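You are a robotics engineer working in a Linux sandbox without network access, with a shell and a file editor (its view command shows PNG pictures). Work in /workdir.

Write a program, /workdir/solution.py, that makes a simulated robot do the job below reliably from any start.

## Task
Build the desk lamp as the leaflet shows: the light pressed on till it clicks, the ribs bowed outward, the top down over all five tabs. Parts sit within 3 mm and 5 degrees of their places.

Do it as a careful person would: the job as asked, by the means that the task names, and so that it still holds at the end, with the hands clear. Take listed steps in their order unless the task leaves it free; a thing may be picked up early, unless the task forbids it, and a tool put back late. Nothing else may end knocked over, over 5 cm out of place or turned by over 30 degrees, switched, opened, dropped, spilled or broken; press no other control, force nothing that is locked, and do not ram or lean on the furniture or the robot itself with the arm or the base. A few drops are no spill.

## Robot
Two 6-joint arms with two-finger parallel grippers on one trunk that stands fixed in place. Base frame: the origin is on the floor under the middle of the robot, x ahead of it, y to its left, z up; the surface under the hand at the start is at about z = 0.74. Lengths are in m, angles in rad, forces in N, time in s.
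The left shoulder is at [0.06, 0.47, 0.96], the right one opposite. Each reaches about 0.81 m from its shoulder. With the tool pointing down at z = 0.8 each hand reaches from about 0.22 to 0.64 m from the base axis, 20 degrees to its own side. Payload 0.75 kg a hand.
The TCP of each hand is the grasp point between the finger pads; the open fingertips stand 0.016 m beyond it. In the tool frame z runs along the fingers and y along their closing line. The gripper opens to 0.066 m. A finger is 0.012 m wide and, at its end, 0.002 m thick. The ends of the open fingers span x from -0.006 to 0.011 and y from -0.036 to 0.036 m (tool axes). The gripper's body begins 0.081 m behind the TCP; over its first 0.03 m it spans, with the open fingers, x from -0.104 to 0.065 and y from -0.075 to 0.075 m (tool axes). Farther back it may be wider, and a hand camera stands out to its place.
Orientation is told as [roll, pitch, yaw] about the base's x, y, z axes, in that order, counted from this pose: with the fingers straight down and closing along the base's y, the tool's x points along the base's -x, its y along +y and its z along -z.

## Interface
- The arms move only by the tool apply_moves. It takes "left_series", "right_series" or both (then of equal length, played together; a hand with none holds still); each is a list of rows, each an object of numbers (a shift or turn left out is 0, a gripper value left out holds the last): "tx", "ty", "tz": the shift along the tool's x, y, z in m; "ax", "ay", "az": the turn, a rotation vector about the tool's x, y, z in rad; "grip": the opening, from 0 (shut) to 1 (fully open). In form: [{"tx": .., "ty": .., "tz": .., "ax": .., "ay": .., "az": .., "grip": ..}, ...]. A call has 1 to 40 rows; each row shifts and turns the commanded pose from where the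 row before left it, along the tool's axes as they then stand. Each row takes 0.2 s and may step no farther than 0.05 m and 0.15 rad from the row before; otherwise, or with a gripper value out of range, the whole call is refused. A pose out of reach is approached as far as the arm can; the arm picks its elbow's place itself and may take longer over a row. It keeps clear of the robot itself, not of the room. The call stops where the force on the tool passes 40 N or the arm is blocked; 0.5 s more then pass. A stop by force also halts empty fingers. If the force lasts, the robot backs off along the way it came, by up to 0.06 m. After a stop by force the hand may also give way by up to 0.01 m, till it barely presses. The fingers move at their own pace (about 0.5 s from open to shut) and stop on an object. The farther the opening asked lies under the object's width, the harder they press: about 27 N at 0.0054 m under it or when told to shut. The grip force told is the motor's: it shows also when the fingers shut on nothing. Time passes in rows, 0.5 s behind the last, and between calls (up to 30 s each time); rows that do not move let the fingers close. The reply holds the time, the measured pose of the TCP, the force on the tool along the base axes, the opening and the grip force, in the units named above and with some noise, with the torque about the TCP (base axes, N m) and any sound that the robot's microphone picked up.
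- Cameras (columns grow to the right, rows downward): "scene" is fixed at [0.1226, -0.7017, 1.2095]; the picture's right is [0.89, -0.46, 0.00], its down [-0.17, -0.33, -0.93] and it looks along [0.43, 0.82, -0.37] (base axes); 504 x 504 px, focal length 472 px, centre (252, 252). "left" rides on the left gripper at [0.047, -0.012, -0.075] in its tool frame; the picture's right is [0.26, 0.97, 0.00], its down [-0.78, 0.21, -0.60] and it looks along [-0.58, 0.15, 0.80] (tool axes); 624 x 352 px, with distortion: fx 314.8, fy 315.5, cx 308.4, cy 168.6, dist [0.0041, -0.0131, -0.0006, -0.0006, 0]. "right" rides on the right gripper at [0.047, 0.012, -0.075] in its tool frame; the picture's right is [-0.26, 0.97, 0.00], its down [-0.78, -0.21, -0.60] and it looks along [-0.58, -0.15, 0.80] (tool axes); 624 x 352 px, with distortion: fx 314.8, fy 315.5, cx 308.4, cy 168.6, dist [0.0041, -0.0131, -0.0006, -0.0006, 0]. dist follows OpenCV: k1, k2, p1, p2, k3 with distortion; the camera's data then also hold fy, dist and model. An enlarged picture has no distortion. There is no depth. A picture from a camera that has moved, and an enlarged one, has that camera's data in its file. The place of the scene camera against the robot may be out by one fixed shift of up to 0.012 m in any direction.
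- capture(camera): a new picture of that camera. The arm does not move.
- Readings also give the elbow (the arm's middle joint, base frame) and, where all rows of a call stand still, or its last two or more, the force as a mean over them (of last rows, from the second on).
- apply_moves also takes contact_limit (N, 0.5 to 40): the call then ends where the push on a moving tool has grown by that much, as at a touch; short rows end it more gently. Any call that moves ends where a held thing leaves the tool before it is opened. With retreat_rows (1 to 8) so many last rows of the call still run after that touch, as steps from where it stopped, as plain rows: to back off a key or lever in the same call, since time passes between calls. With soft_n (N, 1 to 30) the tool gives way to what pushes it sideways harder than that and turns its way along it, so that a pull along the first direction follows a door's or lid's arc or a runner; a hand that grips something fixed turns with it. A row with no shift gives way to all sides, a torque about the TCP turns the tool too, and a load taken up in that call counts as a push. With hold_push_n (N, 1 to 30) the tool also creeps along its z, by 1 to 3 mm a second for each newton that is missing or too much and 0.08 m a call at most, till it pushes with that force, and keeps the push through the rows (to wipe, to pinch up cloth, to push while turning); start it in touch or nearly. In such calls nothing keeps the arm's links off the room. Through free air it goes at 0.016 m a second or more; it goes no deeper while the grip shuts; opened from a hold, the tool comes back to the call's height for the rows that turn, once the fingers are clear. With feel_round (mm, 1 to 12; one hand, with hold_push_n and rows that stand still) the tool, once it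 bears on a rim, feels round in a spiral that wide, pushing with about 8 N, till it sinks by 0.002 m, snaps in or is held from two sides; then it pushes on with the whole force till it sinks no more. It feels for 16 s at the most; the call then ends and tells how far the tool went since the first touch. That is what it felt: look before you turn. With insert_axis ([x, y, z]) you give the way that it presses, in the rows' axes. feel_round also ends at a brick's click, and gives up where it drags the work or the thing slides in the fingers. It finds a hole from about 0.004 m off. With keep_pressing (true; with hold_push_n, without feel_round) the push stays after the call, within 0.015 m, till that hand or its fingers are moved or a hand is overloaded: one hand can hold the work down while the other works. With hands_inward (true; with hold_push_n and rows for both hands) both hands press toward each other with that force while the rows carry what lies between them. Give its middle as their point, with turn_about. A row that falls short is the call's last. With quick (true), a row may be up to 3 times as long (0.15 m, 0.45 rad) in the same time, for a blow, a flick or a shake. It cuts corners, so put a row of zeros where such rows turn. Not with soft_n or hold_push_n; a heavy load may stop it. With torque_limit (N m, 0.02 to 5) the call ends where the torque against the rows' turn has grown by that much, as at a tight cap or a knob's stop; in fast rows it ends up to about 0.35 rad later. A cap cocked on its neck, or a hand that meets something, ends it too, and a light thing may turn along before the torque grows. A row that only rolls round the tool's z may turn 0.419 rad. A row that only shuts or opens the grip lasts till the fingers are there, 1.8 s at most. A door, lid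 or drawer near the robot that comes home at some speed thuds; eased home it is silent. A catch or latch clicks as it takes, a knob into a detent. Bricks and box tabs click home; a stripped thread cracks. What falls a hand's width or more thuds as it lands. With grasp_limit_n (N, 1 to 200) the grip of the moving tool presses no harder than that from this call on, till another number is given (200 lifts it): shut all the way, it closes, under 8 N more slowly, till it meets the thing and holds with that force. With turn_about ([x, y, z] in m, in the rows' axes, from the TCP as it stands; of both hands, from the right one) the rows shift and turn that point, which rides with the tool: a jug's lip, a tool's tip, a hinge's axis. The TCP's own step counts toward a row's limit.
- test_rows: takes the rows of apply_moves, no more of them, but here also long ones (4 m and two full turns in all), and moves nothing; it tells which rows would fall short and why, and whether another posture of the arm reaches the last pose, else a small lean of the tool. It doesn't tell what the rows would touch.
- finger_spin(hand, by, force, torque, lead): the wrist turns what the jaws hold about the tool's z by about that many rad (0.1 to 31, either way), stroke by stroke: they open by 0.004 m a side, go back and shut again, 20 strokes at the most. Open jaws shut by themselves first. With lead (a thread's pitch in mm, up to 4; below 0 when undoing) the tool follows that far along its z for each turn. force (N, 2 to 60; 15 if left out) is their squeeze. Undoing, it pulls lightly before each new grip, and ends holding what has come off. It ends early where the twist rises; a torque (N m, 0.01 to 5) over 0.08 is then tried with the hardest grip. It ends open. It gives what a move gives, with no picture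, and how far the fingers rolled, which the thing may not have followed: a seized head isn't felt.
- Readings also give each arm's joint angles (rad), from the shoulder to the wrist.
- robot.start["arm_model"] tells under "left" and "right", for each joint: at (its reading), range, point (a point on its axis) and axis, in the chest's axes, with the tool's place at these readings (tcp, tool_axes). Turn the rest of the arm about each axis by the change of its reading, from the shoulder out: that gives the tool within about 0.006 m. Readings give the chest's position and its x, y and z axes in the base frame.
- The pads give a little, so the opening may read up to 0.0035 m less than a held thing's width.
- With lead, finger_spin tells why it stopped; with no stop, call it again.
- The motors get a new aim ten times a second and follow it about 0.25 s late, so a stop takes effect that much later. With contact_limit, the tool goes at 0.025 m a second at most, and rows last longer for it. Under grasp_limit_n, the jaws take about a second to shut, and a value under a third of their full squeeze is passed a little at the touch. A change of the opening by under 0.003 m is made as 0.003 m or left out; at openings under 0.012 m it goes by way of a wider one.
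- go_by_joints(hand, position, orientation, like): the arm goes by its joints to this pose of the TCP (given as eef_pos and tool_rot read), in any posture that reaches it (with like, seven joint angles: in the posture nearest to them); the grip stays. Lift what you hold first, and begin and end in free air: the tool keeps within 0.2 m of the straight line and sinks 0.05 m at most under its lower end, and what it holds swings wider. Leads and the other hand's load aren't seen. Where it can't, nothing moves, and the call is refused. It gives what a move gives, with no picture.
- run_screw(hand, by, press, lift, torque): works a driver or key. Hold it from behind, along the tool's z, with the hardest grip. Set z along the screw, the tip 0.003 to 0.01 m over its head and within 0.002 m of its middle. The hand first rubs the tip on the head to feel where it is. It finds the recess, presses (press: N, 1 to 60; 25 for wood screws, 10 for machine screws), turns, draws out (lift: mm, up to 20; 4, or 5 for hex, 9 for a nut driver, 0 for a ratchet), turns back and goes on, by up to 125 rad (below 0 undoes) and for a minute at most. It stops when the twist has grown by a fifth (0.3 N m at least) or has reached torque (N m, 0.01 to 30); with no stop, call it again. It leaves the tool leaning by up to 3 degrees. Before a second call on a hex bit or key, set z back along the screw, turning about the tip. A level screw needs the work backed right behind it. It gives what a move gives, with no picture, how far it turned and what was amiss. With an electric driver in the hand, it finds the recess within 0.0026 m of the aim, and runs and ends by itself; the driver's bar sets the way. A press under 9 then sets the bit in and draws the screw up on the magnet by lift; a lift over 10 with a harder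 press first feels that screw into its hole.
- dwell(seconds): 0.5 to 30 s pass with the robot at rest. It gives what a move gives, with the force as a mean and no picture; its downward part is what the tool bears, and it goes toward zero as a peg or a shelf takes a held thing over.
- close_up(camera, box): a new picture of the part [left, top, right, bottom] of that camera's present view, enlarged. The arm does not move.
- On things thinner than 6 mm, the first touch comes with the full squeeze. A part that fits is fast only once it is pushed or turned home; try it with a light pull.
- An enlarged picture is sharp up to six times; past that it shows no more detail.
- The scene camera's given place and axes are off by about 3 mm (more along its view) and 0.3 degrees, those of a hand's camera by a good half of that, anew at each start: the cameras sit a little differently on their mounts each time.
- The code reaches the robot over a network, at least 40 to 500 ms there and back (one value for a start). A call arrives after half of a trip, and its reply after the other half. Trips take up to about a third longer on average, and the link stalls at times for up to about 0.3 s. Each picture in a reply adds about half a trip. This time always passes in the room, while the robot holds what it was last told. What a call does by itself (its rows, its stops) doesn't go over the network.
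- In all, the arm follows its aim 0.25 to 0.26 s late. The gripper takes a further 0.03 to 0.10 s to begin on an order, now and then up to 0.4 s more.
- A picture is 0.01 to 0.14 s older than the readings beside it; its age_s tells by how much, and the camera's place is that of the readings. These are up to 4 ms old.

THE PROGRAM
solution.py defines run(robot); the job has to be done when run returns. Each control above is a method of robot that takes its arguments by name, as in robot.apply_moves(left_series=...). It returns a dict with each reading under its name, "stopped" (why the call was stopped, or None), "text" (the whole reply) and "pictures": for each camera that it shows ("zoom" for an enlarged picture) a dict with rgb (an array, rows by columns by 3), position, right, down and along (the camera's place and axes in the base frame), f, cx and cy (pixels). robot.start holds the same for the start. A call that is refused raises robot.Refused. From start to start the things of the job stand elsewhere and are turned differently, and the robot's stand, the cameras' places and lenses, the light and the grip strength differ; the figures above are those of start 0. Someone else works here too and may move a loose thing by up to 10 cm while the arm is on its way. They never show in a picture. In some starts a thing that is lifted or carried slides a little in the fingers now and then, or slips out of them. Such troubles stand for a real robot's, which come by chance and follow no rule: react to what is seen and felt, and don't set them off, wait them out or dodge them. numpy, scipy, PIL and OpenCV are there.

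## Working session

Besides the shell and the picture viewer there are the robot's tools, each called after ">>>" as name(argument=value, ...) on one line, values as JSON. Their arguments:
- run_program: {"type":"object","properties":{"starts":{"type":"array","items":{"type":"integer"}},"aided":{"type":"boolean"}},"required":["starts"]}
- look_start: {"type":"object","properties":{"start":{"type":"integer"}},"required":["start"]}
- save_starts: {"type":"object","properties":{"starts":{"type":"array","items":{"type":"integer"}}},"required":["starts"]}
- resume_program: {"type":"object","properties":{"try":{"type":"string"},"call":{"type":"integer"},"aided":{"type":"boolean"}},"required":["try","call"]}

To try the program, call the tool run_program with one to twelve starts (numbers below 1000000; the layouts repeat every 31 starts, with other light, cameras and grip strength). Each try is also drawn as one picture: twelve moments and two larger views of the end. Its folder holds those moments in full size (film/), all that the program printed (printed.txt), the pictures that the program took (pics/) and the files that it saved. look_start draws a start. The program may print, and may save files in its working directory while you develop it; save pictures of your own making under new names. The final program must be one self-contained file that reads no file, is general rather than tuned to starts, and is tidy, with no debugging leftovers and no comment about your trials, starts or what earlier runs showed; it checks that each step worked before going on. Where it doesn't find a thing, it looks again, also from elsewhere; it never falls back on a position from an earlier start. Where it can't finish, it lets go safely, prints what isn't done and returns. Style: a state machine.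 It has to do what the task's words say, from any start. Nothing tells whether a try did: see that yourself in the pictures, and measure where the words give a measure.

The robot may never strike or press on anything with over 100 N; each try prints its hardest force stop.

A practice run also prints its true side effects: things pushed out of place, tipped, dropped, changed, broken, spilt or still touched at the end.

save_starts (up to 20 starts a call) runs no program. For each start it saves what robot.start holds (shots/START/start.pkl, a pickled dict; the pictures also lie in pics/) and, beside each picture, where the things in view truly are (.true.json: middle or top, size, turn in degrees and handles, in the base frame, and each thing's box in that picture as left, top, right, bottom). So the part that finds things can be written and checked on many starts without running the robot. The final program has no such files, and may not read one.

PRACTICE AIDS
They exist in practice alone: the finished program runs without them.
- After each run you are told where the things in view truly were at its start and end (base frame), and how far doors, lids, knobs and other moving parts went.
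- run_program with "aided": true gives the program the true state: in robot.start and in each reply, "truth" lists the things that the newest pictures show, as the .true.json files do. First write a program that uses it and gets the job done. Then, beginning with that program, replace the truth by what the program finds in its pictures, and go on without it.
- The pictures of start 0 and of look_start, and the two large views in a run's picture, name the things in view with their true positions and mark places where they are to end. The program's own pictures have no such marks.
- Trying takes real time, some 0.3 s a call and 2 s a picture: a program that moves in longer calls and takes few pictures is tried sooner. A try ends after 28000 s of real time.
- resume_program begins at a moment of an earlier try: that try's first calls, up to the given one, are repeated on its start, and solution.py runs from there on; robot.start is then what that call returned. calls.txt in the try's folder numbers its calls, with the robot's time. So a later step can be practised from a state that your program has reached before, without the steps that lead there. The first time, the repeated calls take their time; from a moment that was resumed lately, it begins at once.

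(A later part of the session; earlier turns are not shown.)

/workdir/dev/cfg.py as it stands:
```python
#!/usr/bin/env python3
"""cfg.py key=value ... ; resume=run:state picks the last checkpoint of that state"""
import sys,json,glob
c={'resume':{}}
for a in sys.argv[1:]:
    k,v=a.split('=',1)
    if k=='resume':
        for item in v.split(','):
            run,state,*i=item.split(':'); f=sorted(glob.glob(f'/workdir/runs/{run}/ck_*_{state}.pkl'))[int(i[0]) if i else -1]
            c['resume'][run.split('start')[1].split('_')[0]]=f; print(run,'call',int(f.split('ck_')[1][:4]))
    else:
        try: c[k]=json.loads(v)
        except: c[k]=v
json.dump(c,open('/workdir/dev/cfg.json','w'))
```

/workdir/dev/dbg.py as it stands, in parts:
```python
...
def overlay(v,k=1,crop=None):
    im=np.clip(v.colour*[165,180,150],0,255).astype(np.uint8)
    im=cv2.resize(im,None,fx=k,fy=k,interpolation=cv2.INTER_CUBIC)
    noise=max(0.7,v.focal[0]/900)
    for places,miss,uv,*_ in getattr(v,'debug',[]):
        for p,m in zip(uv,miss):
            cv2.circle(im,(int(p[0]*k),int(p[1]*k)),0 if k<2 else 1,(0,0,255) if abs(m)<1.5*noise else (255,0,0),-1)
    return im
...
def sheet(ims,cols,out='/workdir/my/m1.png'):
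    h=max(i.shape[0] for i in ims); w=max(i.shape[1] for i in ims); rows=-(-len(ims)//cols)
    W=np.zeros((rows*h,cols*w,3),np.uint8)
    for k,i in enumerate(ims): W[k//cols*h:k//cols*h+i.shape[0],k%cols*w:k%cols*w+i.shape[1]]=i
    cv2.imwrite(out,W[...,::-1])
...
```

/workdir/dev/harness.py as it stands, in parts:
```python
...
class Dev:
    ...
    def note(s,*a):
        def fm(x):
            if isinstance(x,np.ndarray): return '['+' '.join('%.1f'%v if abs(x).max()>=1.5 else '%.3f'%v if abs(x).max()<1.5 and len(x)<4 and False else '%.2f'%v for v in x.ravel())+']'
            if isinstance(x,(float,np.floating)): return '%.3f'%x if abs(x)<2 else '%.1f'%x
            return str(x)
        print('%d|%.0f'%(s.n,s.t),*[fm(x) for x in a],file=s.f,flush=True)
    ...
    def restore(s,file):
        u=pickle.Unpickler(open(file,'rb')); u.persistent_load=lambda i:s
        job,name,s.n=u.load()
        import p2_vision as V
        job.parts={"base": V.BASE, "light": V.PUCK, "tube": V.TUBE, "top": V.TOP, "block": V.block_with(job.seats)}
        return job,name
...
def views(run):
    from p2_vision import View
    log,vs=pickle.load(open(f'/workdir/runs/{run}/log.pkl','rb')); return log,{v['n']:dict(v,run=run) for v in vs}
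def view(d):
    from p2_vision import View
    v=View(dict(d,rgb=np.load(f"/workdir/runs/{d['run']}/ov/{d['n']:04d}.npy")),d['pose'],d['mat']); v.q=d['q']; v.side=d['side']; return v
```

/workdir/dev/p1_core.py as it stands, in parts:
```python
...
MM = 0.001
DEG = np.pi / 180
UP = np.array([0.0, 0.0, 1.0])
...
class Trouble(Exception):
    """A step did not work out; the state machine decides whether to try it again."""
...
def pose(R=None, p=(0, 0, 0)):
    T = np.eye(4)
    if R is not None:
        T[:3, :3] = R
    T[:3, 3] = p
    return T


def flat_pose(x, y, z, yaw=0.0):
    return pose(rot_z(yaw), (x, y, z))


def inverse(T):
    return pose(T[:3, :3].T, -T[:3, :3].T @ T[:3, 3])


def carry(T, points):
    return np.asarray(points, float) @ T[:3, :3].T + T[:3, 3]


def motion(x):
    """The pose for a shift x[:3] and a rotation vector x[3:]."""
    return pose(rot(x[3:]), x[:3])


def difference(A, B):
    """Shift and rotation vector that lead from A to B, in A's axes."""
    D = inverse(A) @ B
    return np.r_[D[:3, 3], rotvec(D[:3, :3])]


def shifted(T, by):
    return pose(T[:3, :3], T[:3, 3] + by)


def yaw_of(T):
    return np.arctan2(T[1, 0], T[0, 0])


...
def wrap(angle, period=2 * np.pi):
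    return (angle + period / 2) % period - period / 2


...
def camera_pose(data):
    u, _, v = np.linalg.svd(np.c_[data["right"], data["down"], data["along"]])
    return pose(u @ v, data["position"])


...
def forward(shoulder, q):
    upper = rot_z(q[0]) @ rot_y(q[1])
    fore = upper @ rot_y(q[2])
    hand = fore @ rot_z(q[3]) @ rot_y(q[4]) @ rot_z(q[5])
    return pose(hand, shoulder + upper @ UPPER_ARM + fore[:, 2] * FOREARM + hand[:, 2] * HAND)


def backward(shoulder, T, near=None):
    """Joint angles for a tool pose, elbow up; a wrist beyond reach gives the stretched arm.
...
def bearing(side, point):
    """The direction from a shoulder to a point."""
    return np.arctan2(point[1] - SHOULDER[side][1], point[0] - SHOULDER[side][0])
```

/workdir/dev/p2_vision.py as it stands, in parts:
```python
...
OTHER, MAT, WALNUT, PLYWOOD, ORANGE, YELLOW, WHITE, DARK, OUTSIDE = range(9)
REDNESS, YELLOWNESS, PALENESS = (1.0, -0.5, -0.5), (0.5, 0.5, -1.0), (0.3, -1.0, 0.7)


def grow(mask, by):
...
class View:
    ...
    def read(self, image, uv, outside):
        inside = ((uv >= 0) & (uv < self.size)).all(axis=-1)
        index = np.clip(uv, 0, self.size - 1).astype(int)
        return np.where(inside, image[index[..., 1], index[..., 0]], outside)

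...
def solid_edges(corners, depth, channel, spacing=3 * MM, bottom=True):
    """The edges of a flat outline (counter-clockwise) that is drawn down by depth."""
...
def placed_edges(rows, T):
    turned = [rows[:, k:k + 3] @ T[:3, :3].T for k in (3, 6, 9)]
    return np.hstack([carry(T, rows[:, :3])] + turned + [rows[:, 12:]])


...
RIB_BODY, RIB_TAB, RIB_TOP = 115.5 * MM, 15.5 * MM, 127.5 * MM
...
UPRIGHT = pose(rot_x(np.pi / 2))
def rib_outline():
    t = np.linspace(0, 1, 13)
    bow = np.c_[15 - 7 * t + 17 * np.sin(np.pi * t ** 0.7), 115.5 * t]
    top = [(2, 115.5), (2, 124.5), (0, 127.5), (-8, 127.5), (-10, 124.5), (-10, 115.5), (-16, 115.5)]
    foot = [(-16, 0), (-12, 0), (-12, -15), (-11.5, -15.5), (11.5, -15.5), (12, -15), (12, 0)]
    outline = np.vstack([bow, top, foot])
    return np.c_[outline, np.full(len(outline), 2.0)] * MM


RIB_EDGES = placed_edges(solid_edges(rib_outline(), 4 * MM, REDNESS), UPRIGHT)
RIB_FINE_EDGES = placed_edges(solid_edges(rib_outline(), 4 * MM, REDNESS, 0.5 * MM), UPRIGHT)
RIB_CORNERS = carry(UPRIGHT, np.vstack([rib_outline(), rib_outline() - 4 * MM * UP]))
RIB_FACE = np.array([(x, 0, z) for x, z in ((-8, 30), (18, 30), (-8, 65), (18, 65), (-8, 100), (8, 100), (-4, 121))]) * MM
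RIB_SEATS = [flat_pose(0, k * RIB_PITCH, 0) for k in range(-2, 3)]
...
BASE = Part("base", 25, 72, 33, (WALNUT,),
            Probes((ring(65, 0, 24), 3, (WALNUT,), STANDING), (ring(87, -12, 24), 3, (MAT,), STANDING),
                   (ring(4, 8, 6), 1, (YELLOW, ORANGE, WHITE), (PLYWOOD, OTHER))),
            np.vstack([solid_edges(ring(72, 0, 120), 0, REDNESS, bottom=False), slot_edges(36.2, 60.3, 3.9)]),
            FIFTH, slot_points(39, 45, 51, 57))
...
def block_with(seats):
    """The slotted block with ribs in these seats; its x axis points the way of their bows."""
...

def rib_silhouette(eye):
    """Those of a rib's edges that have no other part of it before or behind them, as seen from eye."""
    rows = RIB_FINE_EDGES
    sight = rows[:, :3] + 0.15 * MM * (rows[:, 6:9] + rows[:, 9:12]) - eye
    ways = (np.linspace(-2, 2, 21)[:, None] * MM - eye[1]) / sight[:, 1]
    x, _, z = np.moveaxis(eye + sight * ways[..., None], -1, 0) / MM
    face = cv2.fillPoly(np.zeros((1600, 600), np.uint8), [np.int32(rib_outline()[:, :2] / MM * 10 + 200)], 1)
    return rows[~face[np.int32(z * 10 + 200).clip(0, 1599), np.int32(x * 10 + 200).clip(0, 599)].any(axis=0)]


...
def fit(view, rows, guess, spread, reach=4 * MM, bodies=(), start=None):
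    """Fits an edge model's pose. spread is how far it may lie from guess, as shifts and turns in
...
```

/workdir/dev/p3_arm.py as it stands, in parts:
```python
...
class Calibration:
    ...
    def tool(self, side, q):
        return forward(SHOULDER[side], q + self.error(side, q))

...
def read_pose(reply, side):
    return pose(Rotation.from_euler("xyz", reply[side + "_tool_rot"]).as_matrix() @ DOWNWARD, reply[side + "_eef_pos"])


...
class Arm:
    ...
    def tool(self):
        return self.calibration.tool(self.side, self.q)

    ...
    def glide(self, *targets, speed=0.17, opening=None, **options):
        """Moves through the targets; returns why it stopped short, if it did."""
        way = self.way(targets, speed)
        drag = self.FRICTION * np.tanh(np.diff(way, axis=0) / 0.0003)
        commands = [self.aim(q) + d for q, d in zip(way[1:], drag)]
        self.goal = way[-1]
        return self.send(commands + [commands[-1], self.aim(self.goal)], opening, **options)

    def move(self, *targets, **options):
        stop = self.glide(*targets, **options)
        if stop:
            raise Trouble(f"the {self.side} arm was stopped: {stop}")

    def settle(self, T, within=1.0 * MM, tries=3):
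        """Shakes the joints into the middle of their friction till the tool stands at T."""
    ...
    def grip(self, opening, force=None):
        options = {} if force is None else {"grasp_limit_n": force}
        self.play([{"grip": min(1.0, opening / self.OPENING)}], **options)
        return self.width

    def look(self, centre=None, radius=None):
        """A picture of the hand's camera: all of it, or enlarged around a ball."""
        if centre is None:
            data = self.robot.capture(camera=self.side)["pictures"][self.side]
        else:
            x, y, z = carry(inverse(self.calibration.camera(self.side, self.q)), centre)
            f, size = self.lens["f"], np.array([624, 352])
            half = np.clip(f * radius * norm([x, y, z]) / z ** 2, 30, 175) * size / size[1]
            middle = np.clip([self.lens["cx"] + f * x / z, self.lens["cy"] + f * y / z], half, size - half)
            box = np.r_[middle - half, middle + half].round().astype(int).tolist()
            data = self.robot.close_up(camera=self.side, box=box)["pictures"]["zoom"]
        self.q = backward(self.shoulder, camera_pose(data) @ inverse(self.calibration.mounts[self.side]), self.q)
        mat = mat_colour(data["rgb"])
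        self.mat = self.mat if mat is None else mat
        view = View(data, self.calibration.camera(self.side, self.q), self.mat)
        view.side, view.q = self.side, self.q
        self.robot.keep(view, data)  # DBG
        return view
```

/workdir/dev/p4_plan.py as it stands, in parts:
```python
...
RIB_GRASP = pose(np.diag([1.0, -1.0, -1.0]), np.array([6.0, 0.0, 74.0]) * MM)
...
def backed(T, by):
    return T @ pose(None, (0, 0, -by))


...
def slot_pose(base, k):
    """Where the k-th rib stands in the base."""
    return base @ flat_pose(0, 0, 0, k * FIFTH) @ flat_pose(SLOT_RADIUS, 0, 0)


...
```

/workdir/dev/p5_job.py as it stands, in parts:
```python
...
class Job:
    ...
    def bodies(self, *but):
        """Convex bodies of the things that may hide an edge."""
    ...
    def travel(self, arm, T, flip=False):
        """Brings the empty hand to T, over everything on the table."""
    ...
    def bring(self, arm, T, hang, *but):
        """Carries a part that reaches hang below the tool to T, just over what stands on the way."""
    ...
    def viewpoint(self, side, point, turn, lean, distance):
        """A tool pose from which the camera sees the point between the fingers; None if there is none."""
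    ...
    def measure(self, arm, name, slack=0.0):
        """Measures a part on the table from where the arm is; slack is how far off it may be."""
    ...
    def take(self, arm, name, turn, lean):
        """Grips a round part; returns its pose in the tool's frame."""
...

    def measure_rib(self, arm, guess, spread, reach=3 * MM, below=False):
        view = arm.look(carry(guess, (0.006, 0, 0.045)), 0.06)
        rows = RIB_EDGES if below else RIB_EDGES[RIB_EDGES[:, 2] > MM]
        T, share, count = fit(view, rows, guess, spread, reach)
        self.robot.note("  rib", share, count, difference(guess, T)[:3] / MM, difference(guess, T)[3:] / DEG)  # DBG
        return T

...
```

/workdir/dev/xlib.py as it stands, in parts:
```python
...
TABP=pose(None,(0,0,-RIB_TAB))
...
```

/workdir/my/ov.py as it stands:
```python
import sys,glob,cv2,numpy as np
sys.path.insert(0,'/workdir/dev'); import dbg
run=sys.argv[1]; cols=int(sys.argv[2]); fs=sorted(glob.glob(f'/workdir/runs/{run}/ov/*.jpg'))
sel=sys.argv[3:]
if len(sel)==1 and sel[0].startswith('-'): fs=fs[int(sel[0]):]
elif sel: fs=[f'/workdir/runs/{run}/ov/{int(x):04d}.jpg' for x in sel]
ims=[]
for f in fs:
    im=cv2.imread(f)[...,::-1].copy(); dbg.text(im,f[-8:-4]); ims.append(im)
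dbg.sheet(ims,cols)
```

View /workdir/my/m1.png

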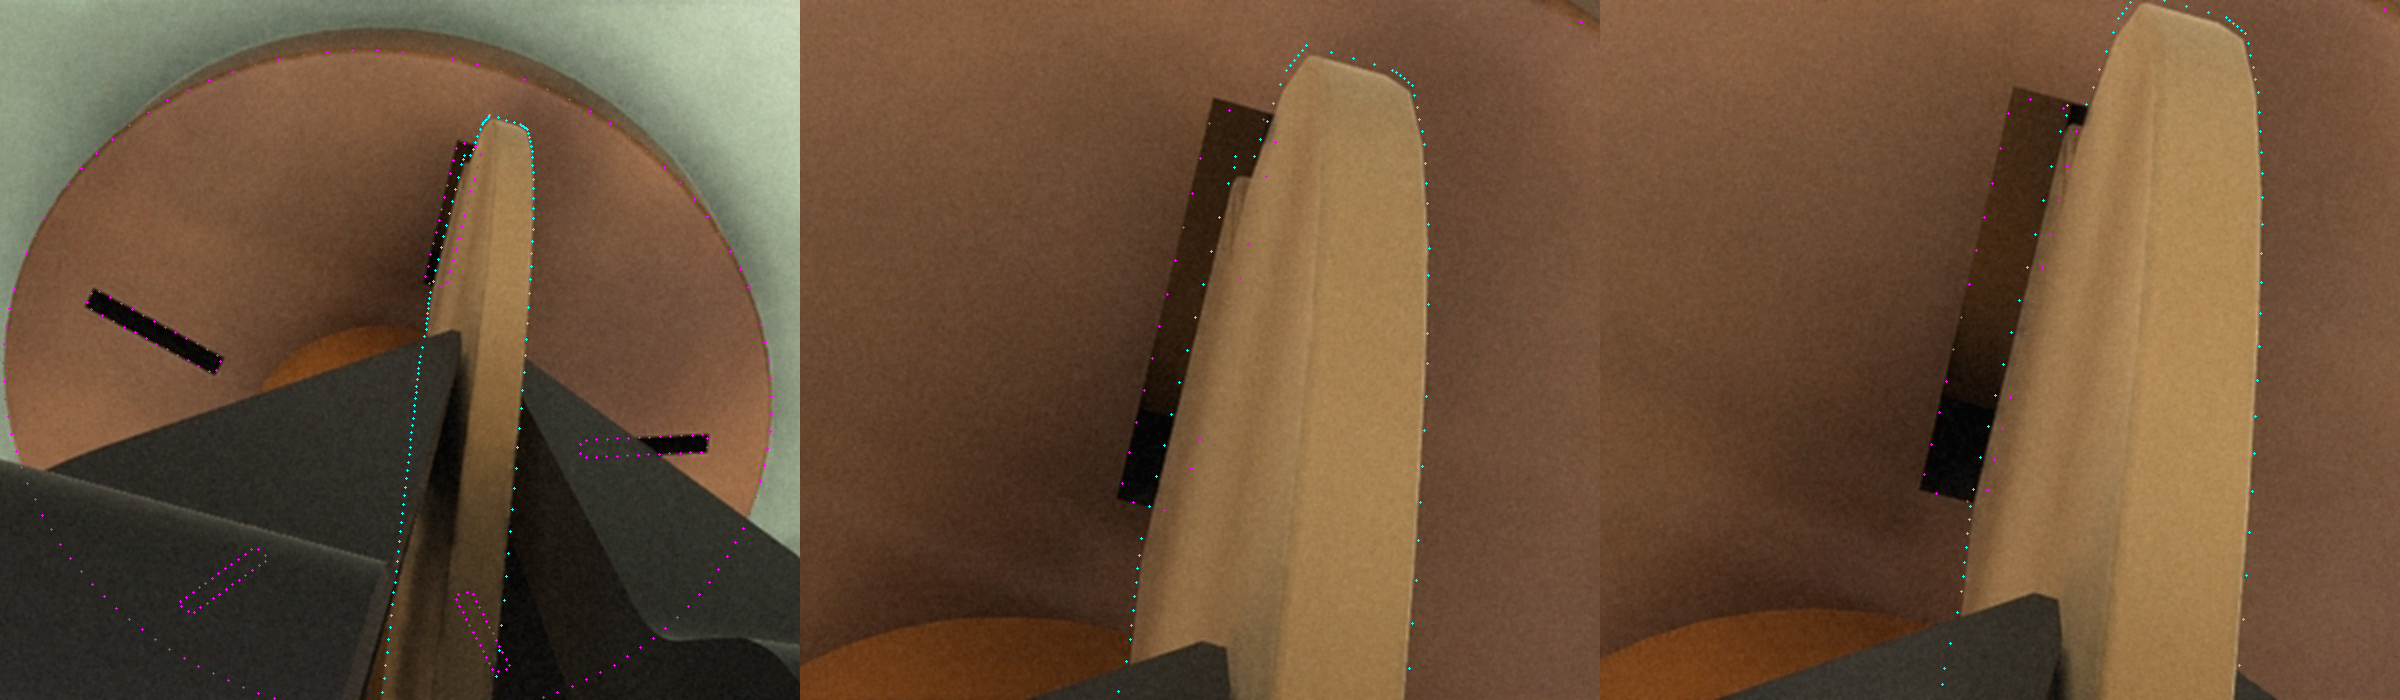

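```bash
cd /workdir/dev && cat > t1.py <<'EOF'
import harness,dbg,pickle
from xlib import *
X=type('X',(),{'note':lambda s,*a:print(a)})()
job=harness.Dev.restore(X,'/workdir/runs/028_start12/ck_0200_insert_rib.pkl')[0]
np.set_printoptions(precision=2,suppress=True,linewidth=200)
print(job.calibration.mounts['left']*1000)
for run in ('026_start12','028_start12','032_start12'):
  log,vs=harness.views(run)
  L={n:r for n,name,k,r,tag in log}
  for n,d in vs.items():
    if d['side']!='left': continue
    ms=[k for k in L if k<n and 'left_eef_pos' in L[k]]
    if not ms: continue
    r=L[max(ms)]; T=read_pose(r,'left'); C=camera_pose(d); Tc=C@inverse(job.calibration.mounts['left'])
    job.left.take(r); F=forward(SHOULDER['left'],job.left.q)
    print(n,n-max(ms),'tool',difference(T,Tc)*1000,'world',(Tc[:3,3]-T[:3,3])*1000,'yaw %.0f'%(yaw_of(T)/DEG),'fk',(F[:3,3]-T[:3,3])*1000,'ik',(forward(SHOULDER['left'],d['q'])[:3,3]-Tc[:3,3])*1000, list(L[n].keys())[:3] if n<8 else '')
EOF
python3 t1.py | awk 'NR<6 || NR%2==0'
```

```text
[[ 257.13 -775.19 -577.03   47.7 ]
 [ 966.38  206.82  152.79  -13.58]
 [   0.9  -596.92  802.3   -75.77]
 [   0.      0.      0.   1000.  ]]
8 1 tool [-0.69 -0.43  0.56 -2.46  0.61  0.47] world [ 0.35 -0.59 -0.71] yaw 160 fk [-0.   -0.01 -0.01] ik [-0.  0.  0.] 
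10 1 tool [ 0.07  0.03  0.36 -1.   -0.48 -0.72] world [-0.16  0.03 -0.33] yaw -178 fk [ 0.01 -0.02  0.  ] ik [0. 0. 0.] 
14 1 tool [-0.08  0.   -0.29 -0.6  -0.43  0.07] world [0.14 0.   0.26] yaw -180 fk [ 0.01 -0.01  0.  ] ik [-0.  0.  0.] 
20 1 tool [-0.46 -0.1  -0.05 -1.44  0.23  1.39] world [ 0.44 -0.16  0.01] yaw 173 fk [ 0.02 -0.02 -0.01] ik [-0.  0.  0.] 
37 1 tool [-1.45 -0.56 -0.08  0.74 -2.99  4.03] world [ 0.81 -1.33  0.07] yaw 143 fk [ 0.02 -0.01 -0.01] ik [ 0. -0.  0.] 
43 1 tool [-1.32 -0.07 -0.01 -0.89 -0.32  0.42] world [ 0.93 -0.84  0.4 ] yaw 141 fk [ 0.02 -0.01 -0.01] ik [ 0. -0.  0.] 
55 1 tool [-1.5  -0.05 -0.28 -1.69 -0.46  1.23] world [ 0.73 -1.3   0.3 ] yaw 122 fk [ 0.01 -0.02 -0.02] ik [ 0. -0. -0.] 
67 1 tool [-0.76 -0.2   0.11 -1.07  0.95  0.61] world [ 0.5  -0.53 -0.32] yaw 149 fk [ 0.02 -0.01 -0.01] ik [-0. -0.  0.] 
75 1 tool [ 0.47  1.75  0.25 -1.29  0.26  1.79] world [-1.44 -1.1  -0.24] yaw -69 fk [ 0.03 -0.01 -0.01] ik [-0. -0.  0.] 
83 1 tool [-0.43  2.44 -0.73 -2.31  2.34  1.3 ] world [-0.39 -2.5   0.52] yaw 4 fk [ 0.02  0.   -0.  ] ik [ 0.  0. -0.] 
91 1 tool [ 0.25  0.05 -0.29 -0.71 -0.96  0.19] world [-0.27  0.01  0.28] yaw -173 fk [ 0.01 -0.   -0.01] ik [0. 0. 0.] 
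110 1 tool [-0.99 -0.   -0.14 -1.71  0.22  1.18] world [ 0.81 -0.57  0.16] yaw 145 fk [ 0.03 -0.01 -0.  ] ik [0. 0. 0.] 
116 1 tool [-0.92  0.09  0.   -2.51  0.21  1.5 ] world [ 0.76 -0.44  0.29] yaw 144 fk [ 0.01 -0.   -0.  ] ik [0. 0. 0.] 
128 1 tool [-1.   -0.02 -0.21 -1.67 -0.6   2.02] world [ 0.78 -0.61  0.23] yaw 144 fk [ 0.02 -0.01 -0.01] ik [-0.  0.  0.] 
142 1 tool [-0.44 -0.21 -0.22 -0.18 -0.81  0.9 ] world [ 0.41 -0.27  0.22] yaw 173 fk [ 0.01  0.   -0.  ] ik [-0.  0. -0.] 
149 1 tool [-0.48  0.03 -0.38 -1.74 -0.15  1.93] world [ 0.34 -0.04  0.51] yaw 172 fk [ 0.02  0.01 -0.01] ik [-0.  0.  0.] 
183 1 tool [-0.77  0.01 -0.49 -1.34 -0.39  0.36] world [ 0.69 -0.29  0.52] yaw 157 fk [ 0.01 -0.02 -0.  ] ik [0. 0. 0.] 
189 1 tool [-0.65 -0.11 -0.25 -1.01 -0.    0.48] world [ 0.54 -0.36  0.27] yaw 157 fk [ 0.01 -0.03 -0.01] ik [0. 0. 0.] 
193 1 tool [-1.22  1.96 -0.25 -1.51  0.7   0.04] world [-0.71 -2.21  0.18] yaw 14 fk [ 0.01  0.   -0.  ] ik [ 0. -0.  0.] 
199 2 tool [-1.2   1.88 -0.12 -1.56  1.14  0.51] world [-0.7  -2.12  0.05] yaw 14 fk [ 0.02 -0.   -0.02] ik [ 0. -0.  0.] 
209 2 tool [-0.95  2.06  0.18 -1.45  1.77  1.41] world [-0.4  -2.23 -0.24] yaw 14 fk [ 0.02 -0.01 -0.02] ik [ 0. -0.  0.] 
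216 2 tool [-0.79  2.08 -0.18 -1.45  1.14  0.31] world [-0.27 -2.21  0.12] yaw 14 fk [ 0.02  0.   -0.01] ik [ 0. -0. -0.] 
```

```bash
cd /workdir/dev && cat > t1.py <<'EOF'
import harness,dbg,pickle
from xlib import *
np.set_printoptions(precision=2,suppress=True,linewidth=200)
M0={'left':pose(camera_pose(dict(right=[.26,.97,0],down=[-.78,.21,-.6],along=[-.58,.15,.8],position=[0,0,0]))[:3,:3],(0.047,-0.012,-0.075)),
'right':pose(camera_pose(dict(right=[-.26,.97,0],down=[-.78,-.21,-.6],along=[-.58,-.15,.8],position=[0,0,0]))[:3,:3],(0.047,0.012,-0.075))}
for run in ('026_start12','026_start5','012_start0','012_start19','012_start30'):
 log,vs=harness.views(run)
 L={n:r for n,name,k,r,tag in log}
 for side in ('left','right'):
  P=[]
  for n,d in vs.items():
    if d['side']!=side: continue
    ms=[k for k in L if k<n and 'left_eef_pos' in L[k]]
    if ms: P.append((read_pose(L[max(ms)],side),camera_pose(d)))
  def res(x):
    out=[]
    for T,C in P:
        G=T@pose(rot(x[3:6])@M0[side][:3,:3],M0[side][:3,3]+x[:3]); G=pose(rot(x[9:])@G[:3,:3],G[:3,3]+x[6:9])
        d=difference(G,C); out.append(d*[1,1,1,.15,.15,.15])
    return np.concatenate(out+[x*0.003])
  r=least_squares(res,np.zeros(12),x_scale=0.001)
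  e=r.fun[:-12].reshape(-1,6)
  print(run,side,len(P),'mount',r.x[:6]*1000,'world',r.x[6:]*1000,'rms',(e/[1,1,1,.15,.15,.15]).std(axis=0)*1000)
EOF
python3 t1.py
```

```text
026_start12 left 30 mount [ 0.12 -0.49 -0.32 -2.65  2.08  1.79] world [-0.46 -1.2   0.51 -0.43 -0.79 -0.08] rms [0.19 0.14 0.26 1.12 0.98 0.83]
026_start12 right 10 mount [ 0.2   0.32 -0.84  2.25  2.31 -1.41] world [ 0.02 -0.2   0.03  0.36 -0.86  1.15] rms [0.25 0.2  0.16 0.81 1.   0.89]
026_start5 left 22 mount [ 0.17 -0.43 -0.17 -1.65  2.12  1.07] world [-0.8  -0.02  0.48 -0.14 -0.88 -0.28] rms [0.24 0.22 0.19 0.67 0.96 0.81]
026_start5 right 12 mount [ 0.02  0.49 -0.49  2.95  3.61 -0.44] world [-0.14 -0.18  0.29  1.02 -0.46  2.69] rms [0.31 0.25 0.14 1.58 0.94 1.2 ]
012_start0 left 18 mount [ 0.14 -0.51 -0.54 -2.12  1.63  2.  ] world [-1.21  0.09  0.29 -0.37  1.98 -0.09] rms [0.27 0.15 0.21 0.9  0.59 0.8 ]
012_start0 right 6 mount [ 0.27  0.28 -1.09  2.06  3.41 -0.67] world [-0.26 -0.08 -0.25  0.67  0.6   1.11] rms [0.19 0.25 0.14 1.29 0.83 0.61]
012_start19 left 20 mount [ 0.05 -0.4  -0.39 -2.1   2.1  -0.3 ] world [ 0.67  0.29  0.29 -0.49  0.54 -1.42] rms [0.18 0.2  0.23 1.44 0.87 0.99]
012_start19 right 4 mount [ 0.13  0.54 -1.09  2.54  3.13 -0.56] world [-0.05  0.25 -0.32  0.79  1.1   1.64] rms [0.16 0.27 0.12 0.53 0.79 0.81]
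012_start30 left 10 mount [ 0.18 -0.51 -0.25 -2.69  1.47  0.83] world [ 0.41  1.06  0.59  0.78  0.65 -1.33] rms [0.14 0.26 0.19 1.36 1.15 0.85]
012_start30 right 3 mount [ -9.89 -46.09 -80.36   3.6    3.57  -1.51] world [-29.38  46.91 -75.02   3.46   0.43  -0.38] rms [0.34 0.27 0.18 2.56 0.58 1.11]
```

```bash
cd /workdir/dev && python3 - <<'EOF'
s=open('p3_arm.py').read()
s=s.replace('''        self.q = backward(self.shoulder, camera_pose(data) @ inverse(self.calibration.mounts[self.side]), self.q)
''','')
open('p3_arm.py','w').write(s)
EOF
cat > t1.py <<'EOF'
import harness,dbg
from xlib import *
log,vs=harness.views('033_start12')
X=type('X',(),{'note':lambda s,*a:print(a)})()
job=harness.Dev.restore(X,'/workdir/runs/028_start12/ck_0200_insert_rib.pkl')[0]
np.set_printoptions(precision=2,suppress=True)
ims=[]; good=None
for seq in [(202,204),(207,),(208,),(210,),(226,),(262,),(214,)]:
  held=job.held
  for n in seq:
    v=harness.view(vs[n]); tool=job.calibration.tool('left',v.q); T=tool@held
    spread=np.array([3*MM,3*MM,1.5*MM,0.012,0.02,0.012]) if n==seq[0] else np.array([1*MM,1*MM,0.5*MM,0.005,0.007,0.007])
    rows=rib_silhouette(carry(inverse(T),v.pose[:3,3]))
    if n>204: rows=rows[rows[:,2]<0.1].copy(); rows[:,12:15]=(-0.5,1.5,-0.8)
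    T,share,count=fit(v,rows,T,spread,2.5*MM if n==seq[0] else 1.0*MM)
    held=inverse(tool)@T
    if n==204: good=held
    if good is not None:
      d=difference(good@TABP,held@TABP)
      print(n,len(rows),round(share,2),count,d[:3]/MM,d[3:]/DEG)
    if n>204:
      im=dbg.overlay(v,2); ims.append(im[:,300:930])
dbg.sheet(ims,3)
EOF
python3 t1.py
```

```text
204 667 0.98 241 [0. 0. 0.] [0. 0. 0.]
207 512 0.59 183 [1.   0.39 0.67] [ 0.27 -1.44 -0.44]
208 512 0.98 184 [ 0.13 -0.03  0.28] [ 0.04 -0.01  0.19]
210 512 0.78 225 [1.   0.16 0.24] [ 0.12 -0.91 -0.14]
226 512 0.92 214 [-0.42  0.36  0.57] [ 0.28  0.18 -0.1 ]
262 512 0.89 209 [-1.06  0.5   0.26] [ 0.38  0.73 -0.09]
214 512 0.87 202 [-0.11 -0.    1.08] [-0.08  0.54  0.11]
```

View /workdir/my/m1.png

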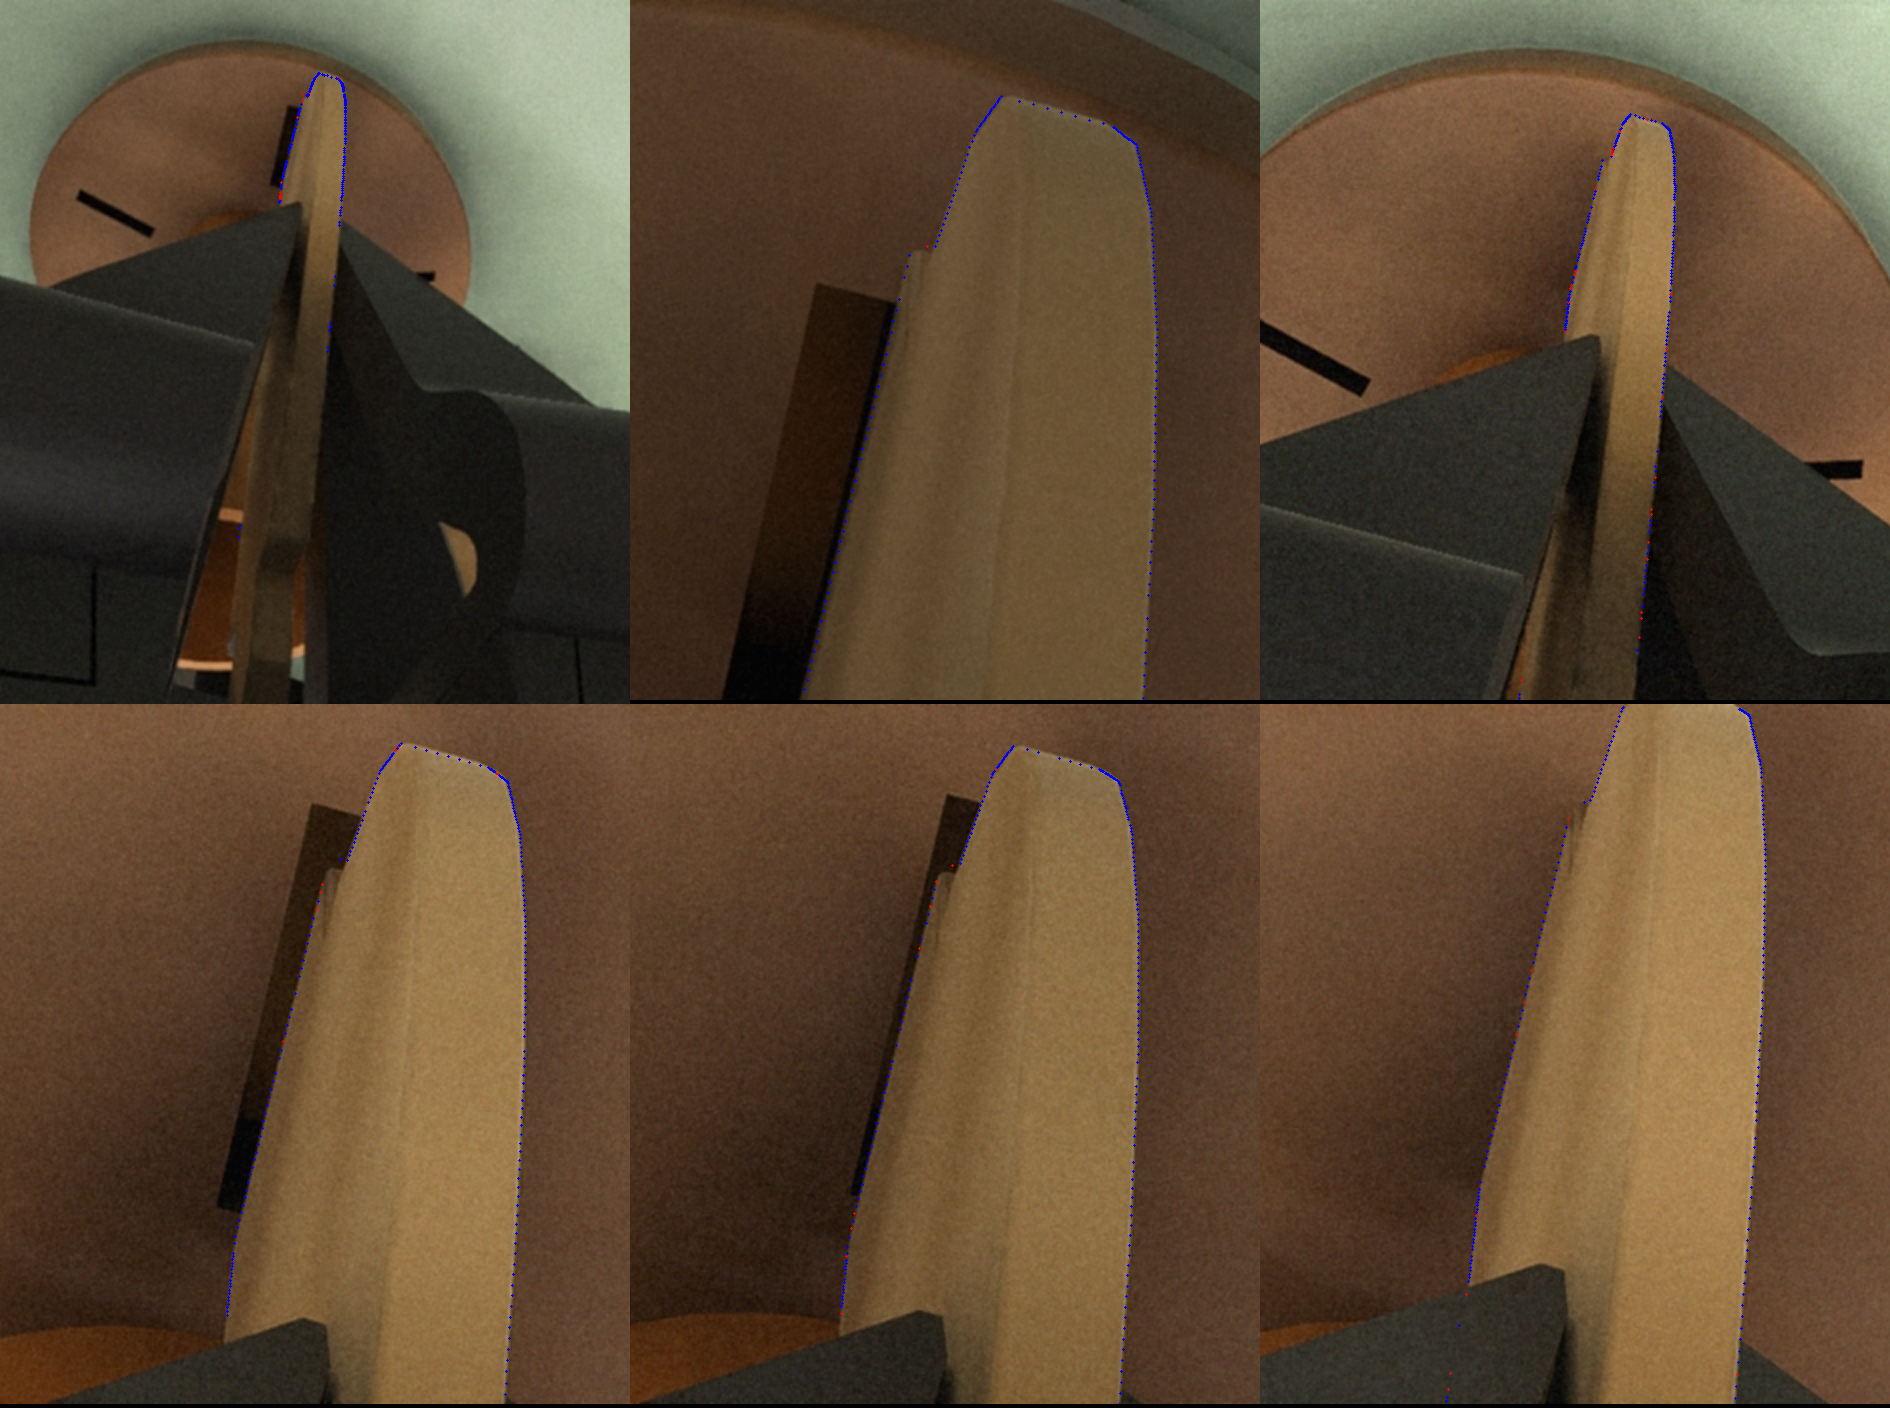

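```bash
cd /workdir/dev && python3 - <<'EOF'
s=open('p2_vision.py').read()
s=s.replace("(-12, -15), (-11.5, -15.5), (11.5, -15.5), (12, -15)","(-12, -14.5), (-11, -15.5), (11, -15.5), (12, -14.5)")
s=s.replace('''RIB_FINE_EDGES = placed_edges(solid_edges(rib_outline(), 4 * MM, REDNESS, 0.5 * MM), UPRIGHT)
''','''RIB_FINE_EDGES = placed_edges(np.vstack([solid_edges(rib_outline(), 4 * MM, REDNESS, MM)] + [
    row for row in solid_edges(rib_outline(), 4 * MM, REDNESS, 0.15 * MM) if row[5]]), UPRIGHT)
''')
s=s.replace('''def rib_silhouette(eye):
    """Those of a rib's edges that have no other part of it before or behind them, as seen from eye."""
    rows = RIB_FINE_EDGES
''','''def rib_silhouette(eye, channel):
    """Those of a rib's edges that have no other part of it before or behind them, as seen from eye."""
    rows = RIB_FINE_EDGES.copy()
    rows[:, 12:15] = channel
''')
s=s.replace('''REDNESS, YELLOWNESS, PALENESS = (1.0, -0.5, -0.5), (0.5, 0.5, -1.0), (0.3, -1.0, 0.7)
''','''REDNESS, YELLOWNESS, PALENESS = (1.0, -0.5, -0.5), (0.5, 0.5, -1.0), (0.3, -1.0, 0.7)
BLONDNESS = (-0.5, 1.5, -0.8)      # tells plywood from walnut
''')
open('p2_vision.py','w').write(s)
s=open('p5_job.py').read()
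a=s.index('    def measure_rib(')
s=s[:a]+'''    def measure_rib(self, guess, spread, reach):
        """Measures a rib that stands in the block, from close above it."""
        view = self.left.look(carry(guess, (0.006, 0, 0.06)), 0.065)
        T, share, count = fit(view, RIB_EDGES[RIB_EDGES[:, 2] > MM], guess, spread, reach)
        self.robot.note("  rib", share, count, difference(guess, T)[:3] / MM, difference(guess, T)[3:] / DEG)  # DBG
        return T

    def take_rib(self):
        arm, seat = self.left, self.seats[-1]
        rib = self.at["block"] @ RIB_SEATS[seat]
        middle = carry(self.at["block"], (0, 0.6 * RIB_SEATS[seat][1, 3], 0.04))
        self.travel(arm, self.viewpoint("left", middle, wrap(yaw_of(rib) + np.pi - bearing("left", middle)), -0.2, 0.3))
        rib = self.measure(arm, "block", 0.02) @ RIB_SEATS[seat]
        near = backed(rib @ RIB_GRASP, 0.082)
        arm.move(near, opening=0.022)
        arm.settle(near, 1.5 * MM, 2)
        rib = self.measure_rib(rib, np.array([4 * MM, 4 * MM, 1.5 * MM, 0.02, 0.01, 0.02]), 5 * MM)
        grasp = rib @ RIB_GRASP
        arm.move(grasp, speed=0.06)
        arm.settle(grasp, 1.0 * MM, 2)
        rib = self.measure_rib(rib, np.array([2 * MM, 2 * MM, 1.5 * MM, 0.02, 0.01, 0.02]), 3 * MM)
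        x, _, z, _, pitch, _ = difference(RIB_GRASP, inverse(rib) @ arm.tool)
        self.robot.note("  before", difference(RIB_GRASP, inverse(rib) @ arm.tool) * 1000)  # DBG
        width = arm.grip(0.0, 200)
        self.robot.note("  gripped rib", width / MM, arm.force)  # DBG
        arm.move(shifted(arm.target, 0.03 * UP), speed=0.03)
        self.seats.remove(seat)
        self.parts["block"] = block_with(self.seats)
        return inverse(RIB_GRASP @ motion([x, 0, z, 0, pitch, 0]))

    def fit_rib(self):
        self.held = self.take_rib()
        return self.set_rib

    def sight_slot(self, k):
        """Measures the held rib and its slot, which it hangs just over."""
        arm, near = self.left, self.at["base"]
        rib = arm.tool @ self.held
        view = arm.look(carry(slot_pose(near, k), (-0.018, 0, 0)), 0.06)
        spread = np.array([5 * MM, 5 * MM, 2 * MM, 0.01, 0.01, 0.03])
        base, share, count = fit(view, BASE.edges, near, spread, 3 * MM, self.bodies() + [carry(rib, RIB_CORNERS)])
        self.robot.note("  base here", share, count, difference(near, base) * 1000)  # DBG
        for view, reach in ((view, 3 * MM), (arm.look(carry(rib, (0.012, 0, 0)), 0.0), 1.2 * MM)):
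            rows = rib_silhouette(carry(inverse(rib), view.pose[:3, 3]), BLONDNESS)
            spread = np.array([3 * MM, 3 * MM, 1.0 * MM, 0.01, 0.02, 0.01])
            rib, share, count = fit(view, rows[rows[:, 2] < 0.1], arm.tool @ self.held, spread, reach, start=rib)
            self.robot.note("  held", share, count, difference(self.held @ pose(None, -RIB_TAB * UP), inverse(arm.tool) @ rib @ pose(None, -RIB_TAB * UP)) * 1000)  # DBG
        self.held = inverse(arm.tool) @ rib
        return slot_pose(base, k)

    def set_rib(self):
        arm = self.left
        k = next(k for k in range(5) if k not in self.slots)
        slot = slot_pose(self.at["base"], k)

        def over(x, y, z):
            return slot @ flat_pose(x * MM, y * MM, z * MM + RIB_TAB) @ inverse(self.held)

        def tab():
            return carry(inverse(slot) @ arm.tool @ self.held, -RIB_TAB * UP) / MM

        self.bring(arm, over(8, 0, 20), RIB_TAB + RIB_GRASP[2, 3] + 0.005)
        for n, (x, y) in enumerate([(0, 0), (0, 0), (0, 0.8), (0, -0.8), (1, 0), (-1, 0)] * 2):
            arm.move(over(x, y, 6), speed=0.05)
            if n % 2 == 0:
                slot = self.sight_slot(k)
            arm.settle(over(x, y, 4), 1.0 * MM, 2)
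            arm.glide(over(x, y, -5), speed=0.02)
            self.robot.note("  tap", n, tab(), arm.force)  # DBG
            if tab()[2] < -2.5:
                break
        else:
            raise Trouble("the rib would not go into its slot")
        arm.glide(over(*tab()[:2], -19), speed=0.03)
        self.robot.note("  seated", tab(), difference(slot, arm.tool @ self.held)[3:] / DEG, arm.force)  # DBG
        arm.grip(0.016)
        self.slots.append(k)
        arm.move(backed(arm.target, 0.09), speed=0.08)
        self.measure_rib(slot, np.array([1 * MM, 1 * MM, 1.5 * MM, 0.04, 0.04, 0.02]), 5 * MM)
        arm.grip(Arm.OPENING)
        return self.fit_rib if self.seats else self.fit_top

    def fit_top(self):
        return None
'''
open('p5_job.py','w').write(s)
EOF
./cfg.py resume=026_start5:fit_rib,026_start12:fit_rib
```

```text
026_start5 call 142
026_start12 call 178
```

>>> resume_program(try="026_start12", call=178, aided=true)

```text
start 12: the program ran to its end; ended at 531 s after 126 calls; force stops 0; side effects: none; picture: runs/034_start12/film.png
truly, at the start (base frame, m): lamp base middle [0.325, 0.133, 0.756], turned -176.0 degrees; shade tube middle [0.561, 0.191, 0.795], turned -163.0 degrees; plywood rib middle [0.501, 0.036, 0.816], turned 164.0 degrees; plywood rib middle [0.488, -0.009, 0.816], turned 164.0 degrees; plywood rib middle [0.475, -0.053, 0.816], turned 164.0 degrees; plywood rib middle [0.462, -0.097, 0.816], turned 164.0 degrees; plywood rib middle [0.449, -0.141, 0.816], turned 164.0 degrees; lamp top middle [0.673, 0.46, 0.753], turned -41.0 degrees; puck light middle [0.398, 0.263, 0.753], turned -61.0 degrees; slotted block middle [0.482, -0.055, 0.75], turned -106.0 degrees
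truly, at the end (base frame, m): lamp base middle [0.429, 0.29, 0.756], turned -177.0 degrees; shade tube middle [0.429, 0.289, 0.82], turned -160.0 degrees; plywood rib middle [0.463, 0.247, 0.82], turned -51.0 degrees; plywood rib middle [0.399, 0.244, 0.82], turned -123.0 degrees; plywood rib middle [0.376, 0.304, 0.82], turned 165.0 degrees; plywood rib middle [0.48, 0.309, 0.82], turned 21.0 degrees; lamp top middle [0.56, 0.464, 0.753], turned -42.0 degrees; slotted block middle [0.387, 0.081, 0.75], turned -108.0 degrees; leaflet middle [0.751, 0.02, 0.873], turned -82.0 degrees
```

```bash
cd /workdir && grep -v 'inch\|settle' runs/034_start12/notes.txt | cut -c1-160
```

```text
178|303 resumed (np.float64(0.004241905438238931), '/workdir/runs/026_start12/ck_0178_fit_rib.pkl') /workdir/runs/034_start12
178|303 == fit_rib real 0
180|305   measure block 0.721 0.651 306 d [-3.3 9.1 2.2] tilt 0.632
183|310   rib 0.677 63 [-0.70 0.72 -0.70] [-0.24 0.18 -0.09]
186|315   rib 0.632 55 [-0.59 0.38 -0.17] [-0.13 -0.24 -0.12]
186|315   before [1.3 -0.3 -0.6 1.7 -2.7 0.0]
187|317   gripped rib 2.9 [-0.11 0.14 0.14]
188|320 == set_rib real 18
191|330   base here 0.960 72 [1.6 1.2 0.5 -2.1 -5.8 2.2]
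192|330   held 0.689 91 [-3.7 0.4 0.4 -12.7 84.6 -4.2]
192|330   held 0.978 91 [0.1 0.4 -0.2 -2.3 -0.9 2.3]
195|337   tap 0 [-0.4 0.1 -6.3] [0.1 1.7 -1.5]
196|339   seated [0.4 -0.5 -16.9] [-0.17 -0.14 0.19] [1.1 0.4 3.4]
199|343   rib 0.287 27 [0.67 -1.47 0.41] [-2.9 -2.4 -2.2]
200|344 == fit_rib real 51
203|349   measure block 0.747 0.566 249 d [-1.37 0.04 -0.13] tilt 0.624
206|354   rib 0.638 60 [-0.51 0.05 -0.58] [-0.21 0.10 -0.23]
209|359   rib 0.678 59 [-0.83 0.33 -0.33] [-0.11 -0.20 -0.06]
209|359   before [1.39 0.44 -0.02 0.52 0.74 0.23]
210|361   gripped rib 2.9 [1.20 -1.36 -0.02]
211|364 == set_rib real 68
214|371   base here 0.927 51 [0.9 0.8 -0.4 -1.7 -3.6 8.0]
215|371   held 0.756 133 [0.3 0.4 -0.0 -3.6 3.7 -0.0]
215|371   held 0.969 125 [0.4 0.4 -0.3 -3.0 3.3 2.5]
217|376   tap 0 [0.2 0.5 -5.4] [-0.5 0.3 -1.7]
218|378   seated [-0.1 -1.1 -16.3] [-0.14 0.03 0.29] [-1.9 0.6 5.8]
221|382   rib 0.276 24 [-0.29 -0.68 0.59] [-2.4 -3.0 -1.8]
222|384 == fit_rib real 96
225|388   measure block 0.774 0.503 187 d [-0.48 -0.06 -0.33] tilt 0.497
228|393   rib 0.697 62 [-0.13 -0.18 -0.50] [-0.31 0.00 -0.02]
232|400   rib 0.670 59 [-1.45 0.19 -0.58] [0.04 -0.25 -0.06]
232|400   before [0.3 0.3 -1.5 0.9 -9.7 -2.4]
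233|402   gripped rib 2.9 [1.3 -1.5 0.8]
234|404 == set_rib real 115
237|412   base here 0.981 53 [0.7 -0.2 -0.4 1.8 -1.1 7.9]
238|412   held 0.766 134 [0.5 0.4 0.1 -3.9 0.2 -0.6]
238|412   held 0.946 123 [0.0 0.4 -0.2 -3.3 9.6 1.9]
241|419   tap 0 [-0.1 0.1 -6.6] [0.6 0.9 -1.9]
242|421   seated [-0.8 -0.1 -17.0] [-0.10 0.17 -0.24] [-2.2 0.6 6.7]
245|424   rib 0.307 27 [0.40 -0.39 0.43] [0.2 -1.9 -0.5]
246|426 == fit_rib real 144
249|430   measure block 0.813 0.474 155 d [-0.64 0.61 0.34] tilt 0.329
252|435   rib 0.640 57 [1.46 -0.63 -0.36] [-0.28 0.07 -0.73]
256|442   rib 0.690 60 [-1.6 0.7 -0.9] [-0.01 -0.31 -0.06]
256|442   before [1.7 0.9 0.6 -0.7 -3.6 -2.5]
257|444   gripped rib 2.9 [1.06 -1.18 0.06]
258|446 == set_rib real 166
261|455   base here 0.877 50 [1.5 -0.6 -0.2 0.3 0.9 8.8]
262|455   held 0.631 106 [-0.1 0.4 -0.3 -2.7 6.0 -2.1]
262|455   held 0.890 113 [-0.2 0.4 -0.3 -3.2 9.2 1.4]
265|462   tap 0 [-0.6 -0.6 -5.9] [0.30 0.20 -0.60]
266|464   seated [-0.6 -0.1 -16.8] [0.02 0.10 -0.11] [-1.10 0.90 0.40]
269|468   rib 0.290 27 [1.7 -2.5 0.7] [-3.5 -3.0 -3.7]
270|469 == fit_rib real 196
273|473   measure block 0.831 0.516 130 d [-1.39 0.82 -1.13] tilt 0.308
276|478   rib 0.713 67 [-1.32 -0.38 -0.96] [-0.32 0.23 -0.88]
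280|485   rib 0.678 59 [-0.24 0.72 0.70] [0.07 -0.43 0.12]
280|485   before [0.6 0.9 -0.5 1.1 -9.8 2.5]
281|487   gripped rib 2.9 [-0.30 -0.44 0.21]
282|489 == set_rib real 212
285|500   base here 0.000 0 [0.00 0.00 0.00 0.00 0.00 0.00]
286|500   held 0.725 129 [-0.1 0.4 -0.1 -3.1 4.9 -2.9]
286|500   held 0.930 119 [-0.2 0.3 -0.3 -3.2 7.9 5.9]
289|507   tap 0 [-0.4 1.4 -2.0] [0.50 1.30 -0.10]
293|515   tap 1 [1.13 1.11 -1.09] [-1.3 0.5 5.6]
295|517   base here 1.000 16 [2.3 0.2 0.2 -0.7 1.8 -0.0]
296|517   held 0.703 123 [-1.4 -0.2 0.1 -2.7 15.1 -3.7]
296|517   held 0.953 121 [-1.6 -0.2 -0.1 -2.2 20.0 -2.2]
299|524   tap 2 [-0.1 -0.6 -3.0] [0.50 0.50 -1.00]
300|526   seated [-0.2 0.2 -16.8] [0.27 0.01 0.27] [-1.0 0.1 1.5]
303|530   rib 0.383 36 [1.35 -0.08 0.69] [0.4 -3.0 0.1]
304|531 == fit_top real 269
```

```bash
cd /workdir && python3 my/ov.py 034_start12 3 191 192 199 261 269 285 286 295 303
```

```text
(no output)
```

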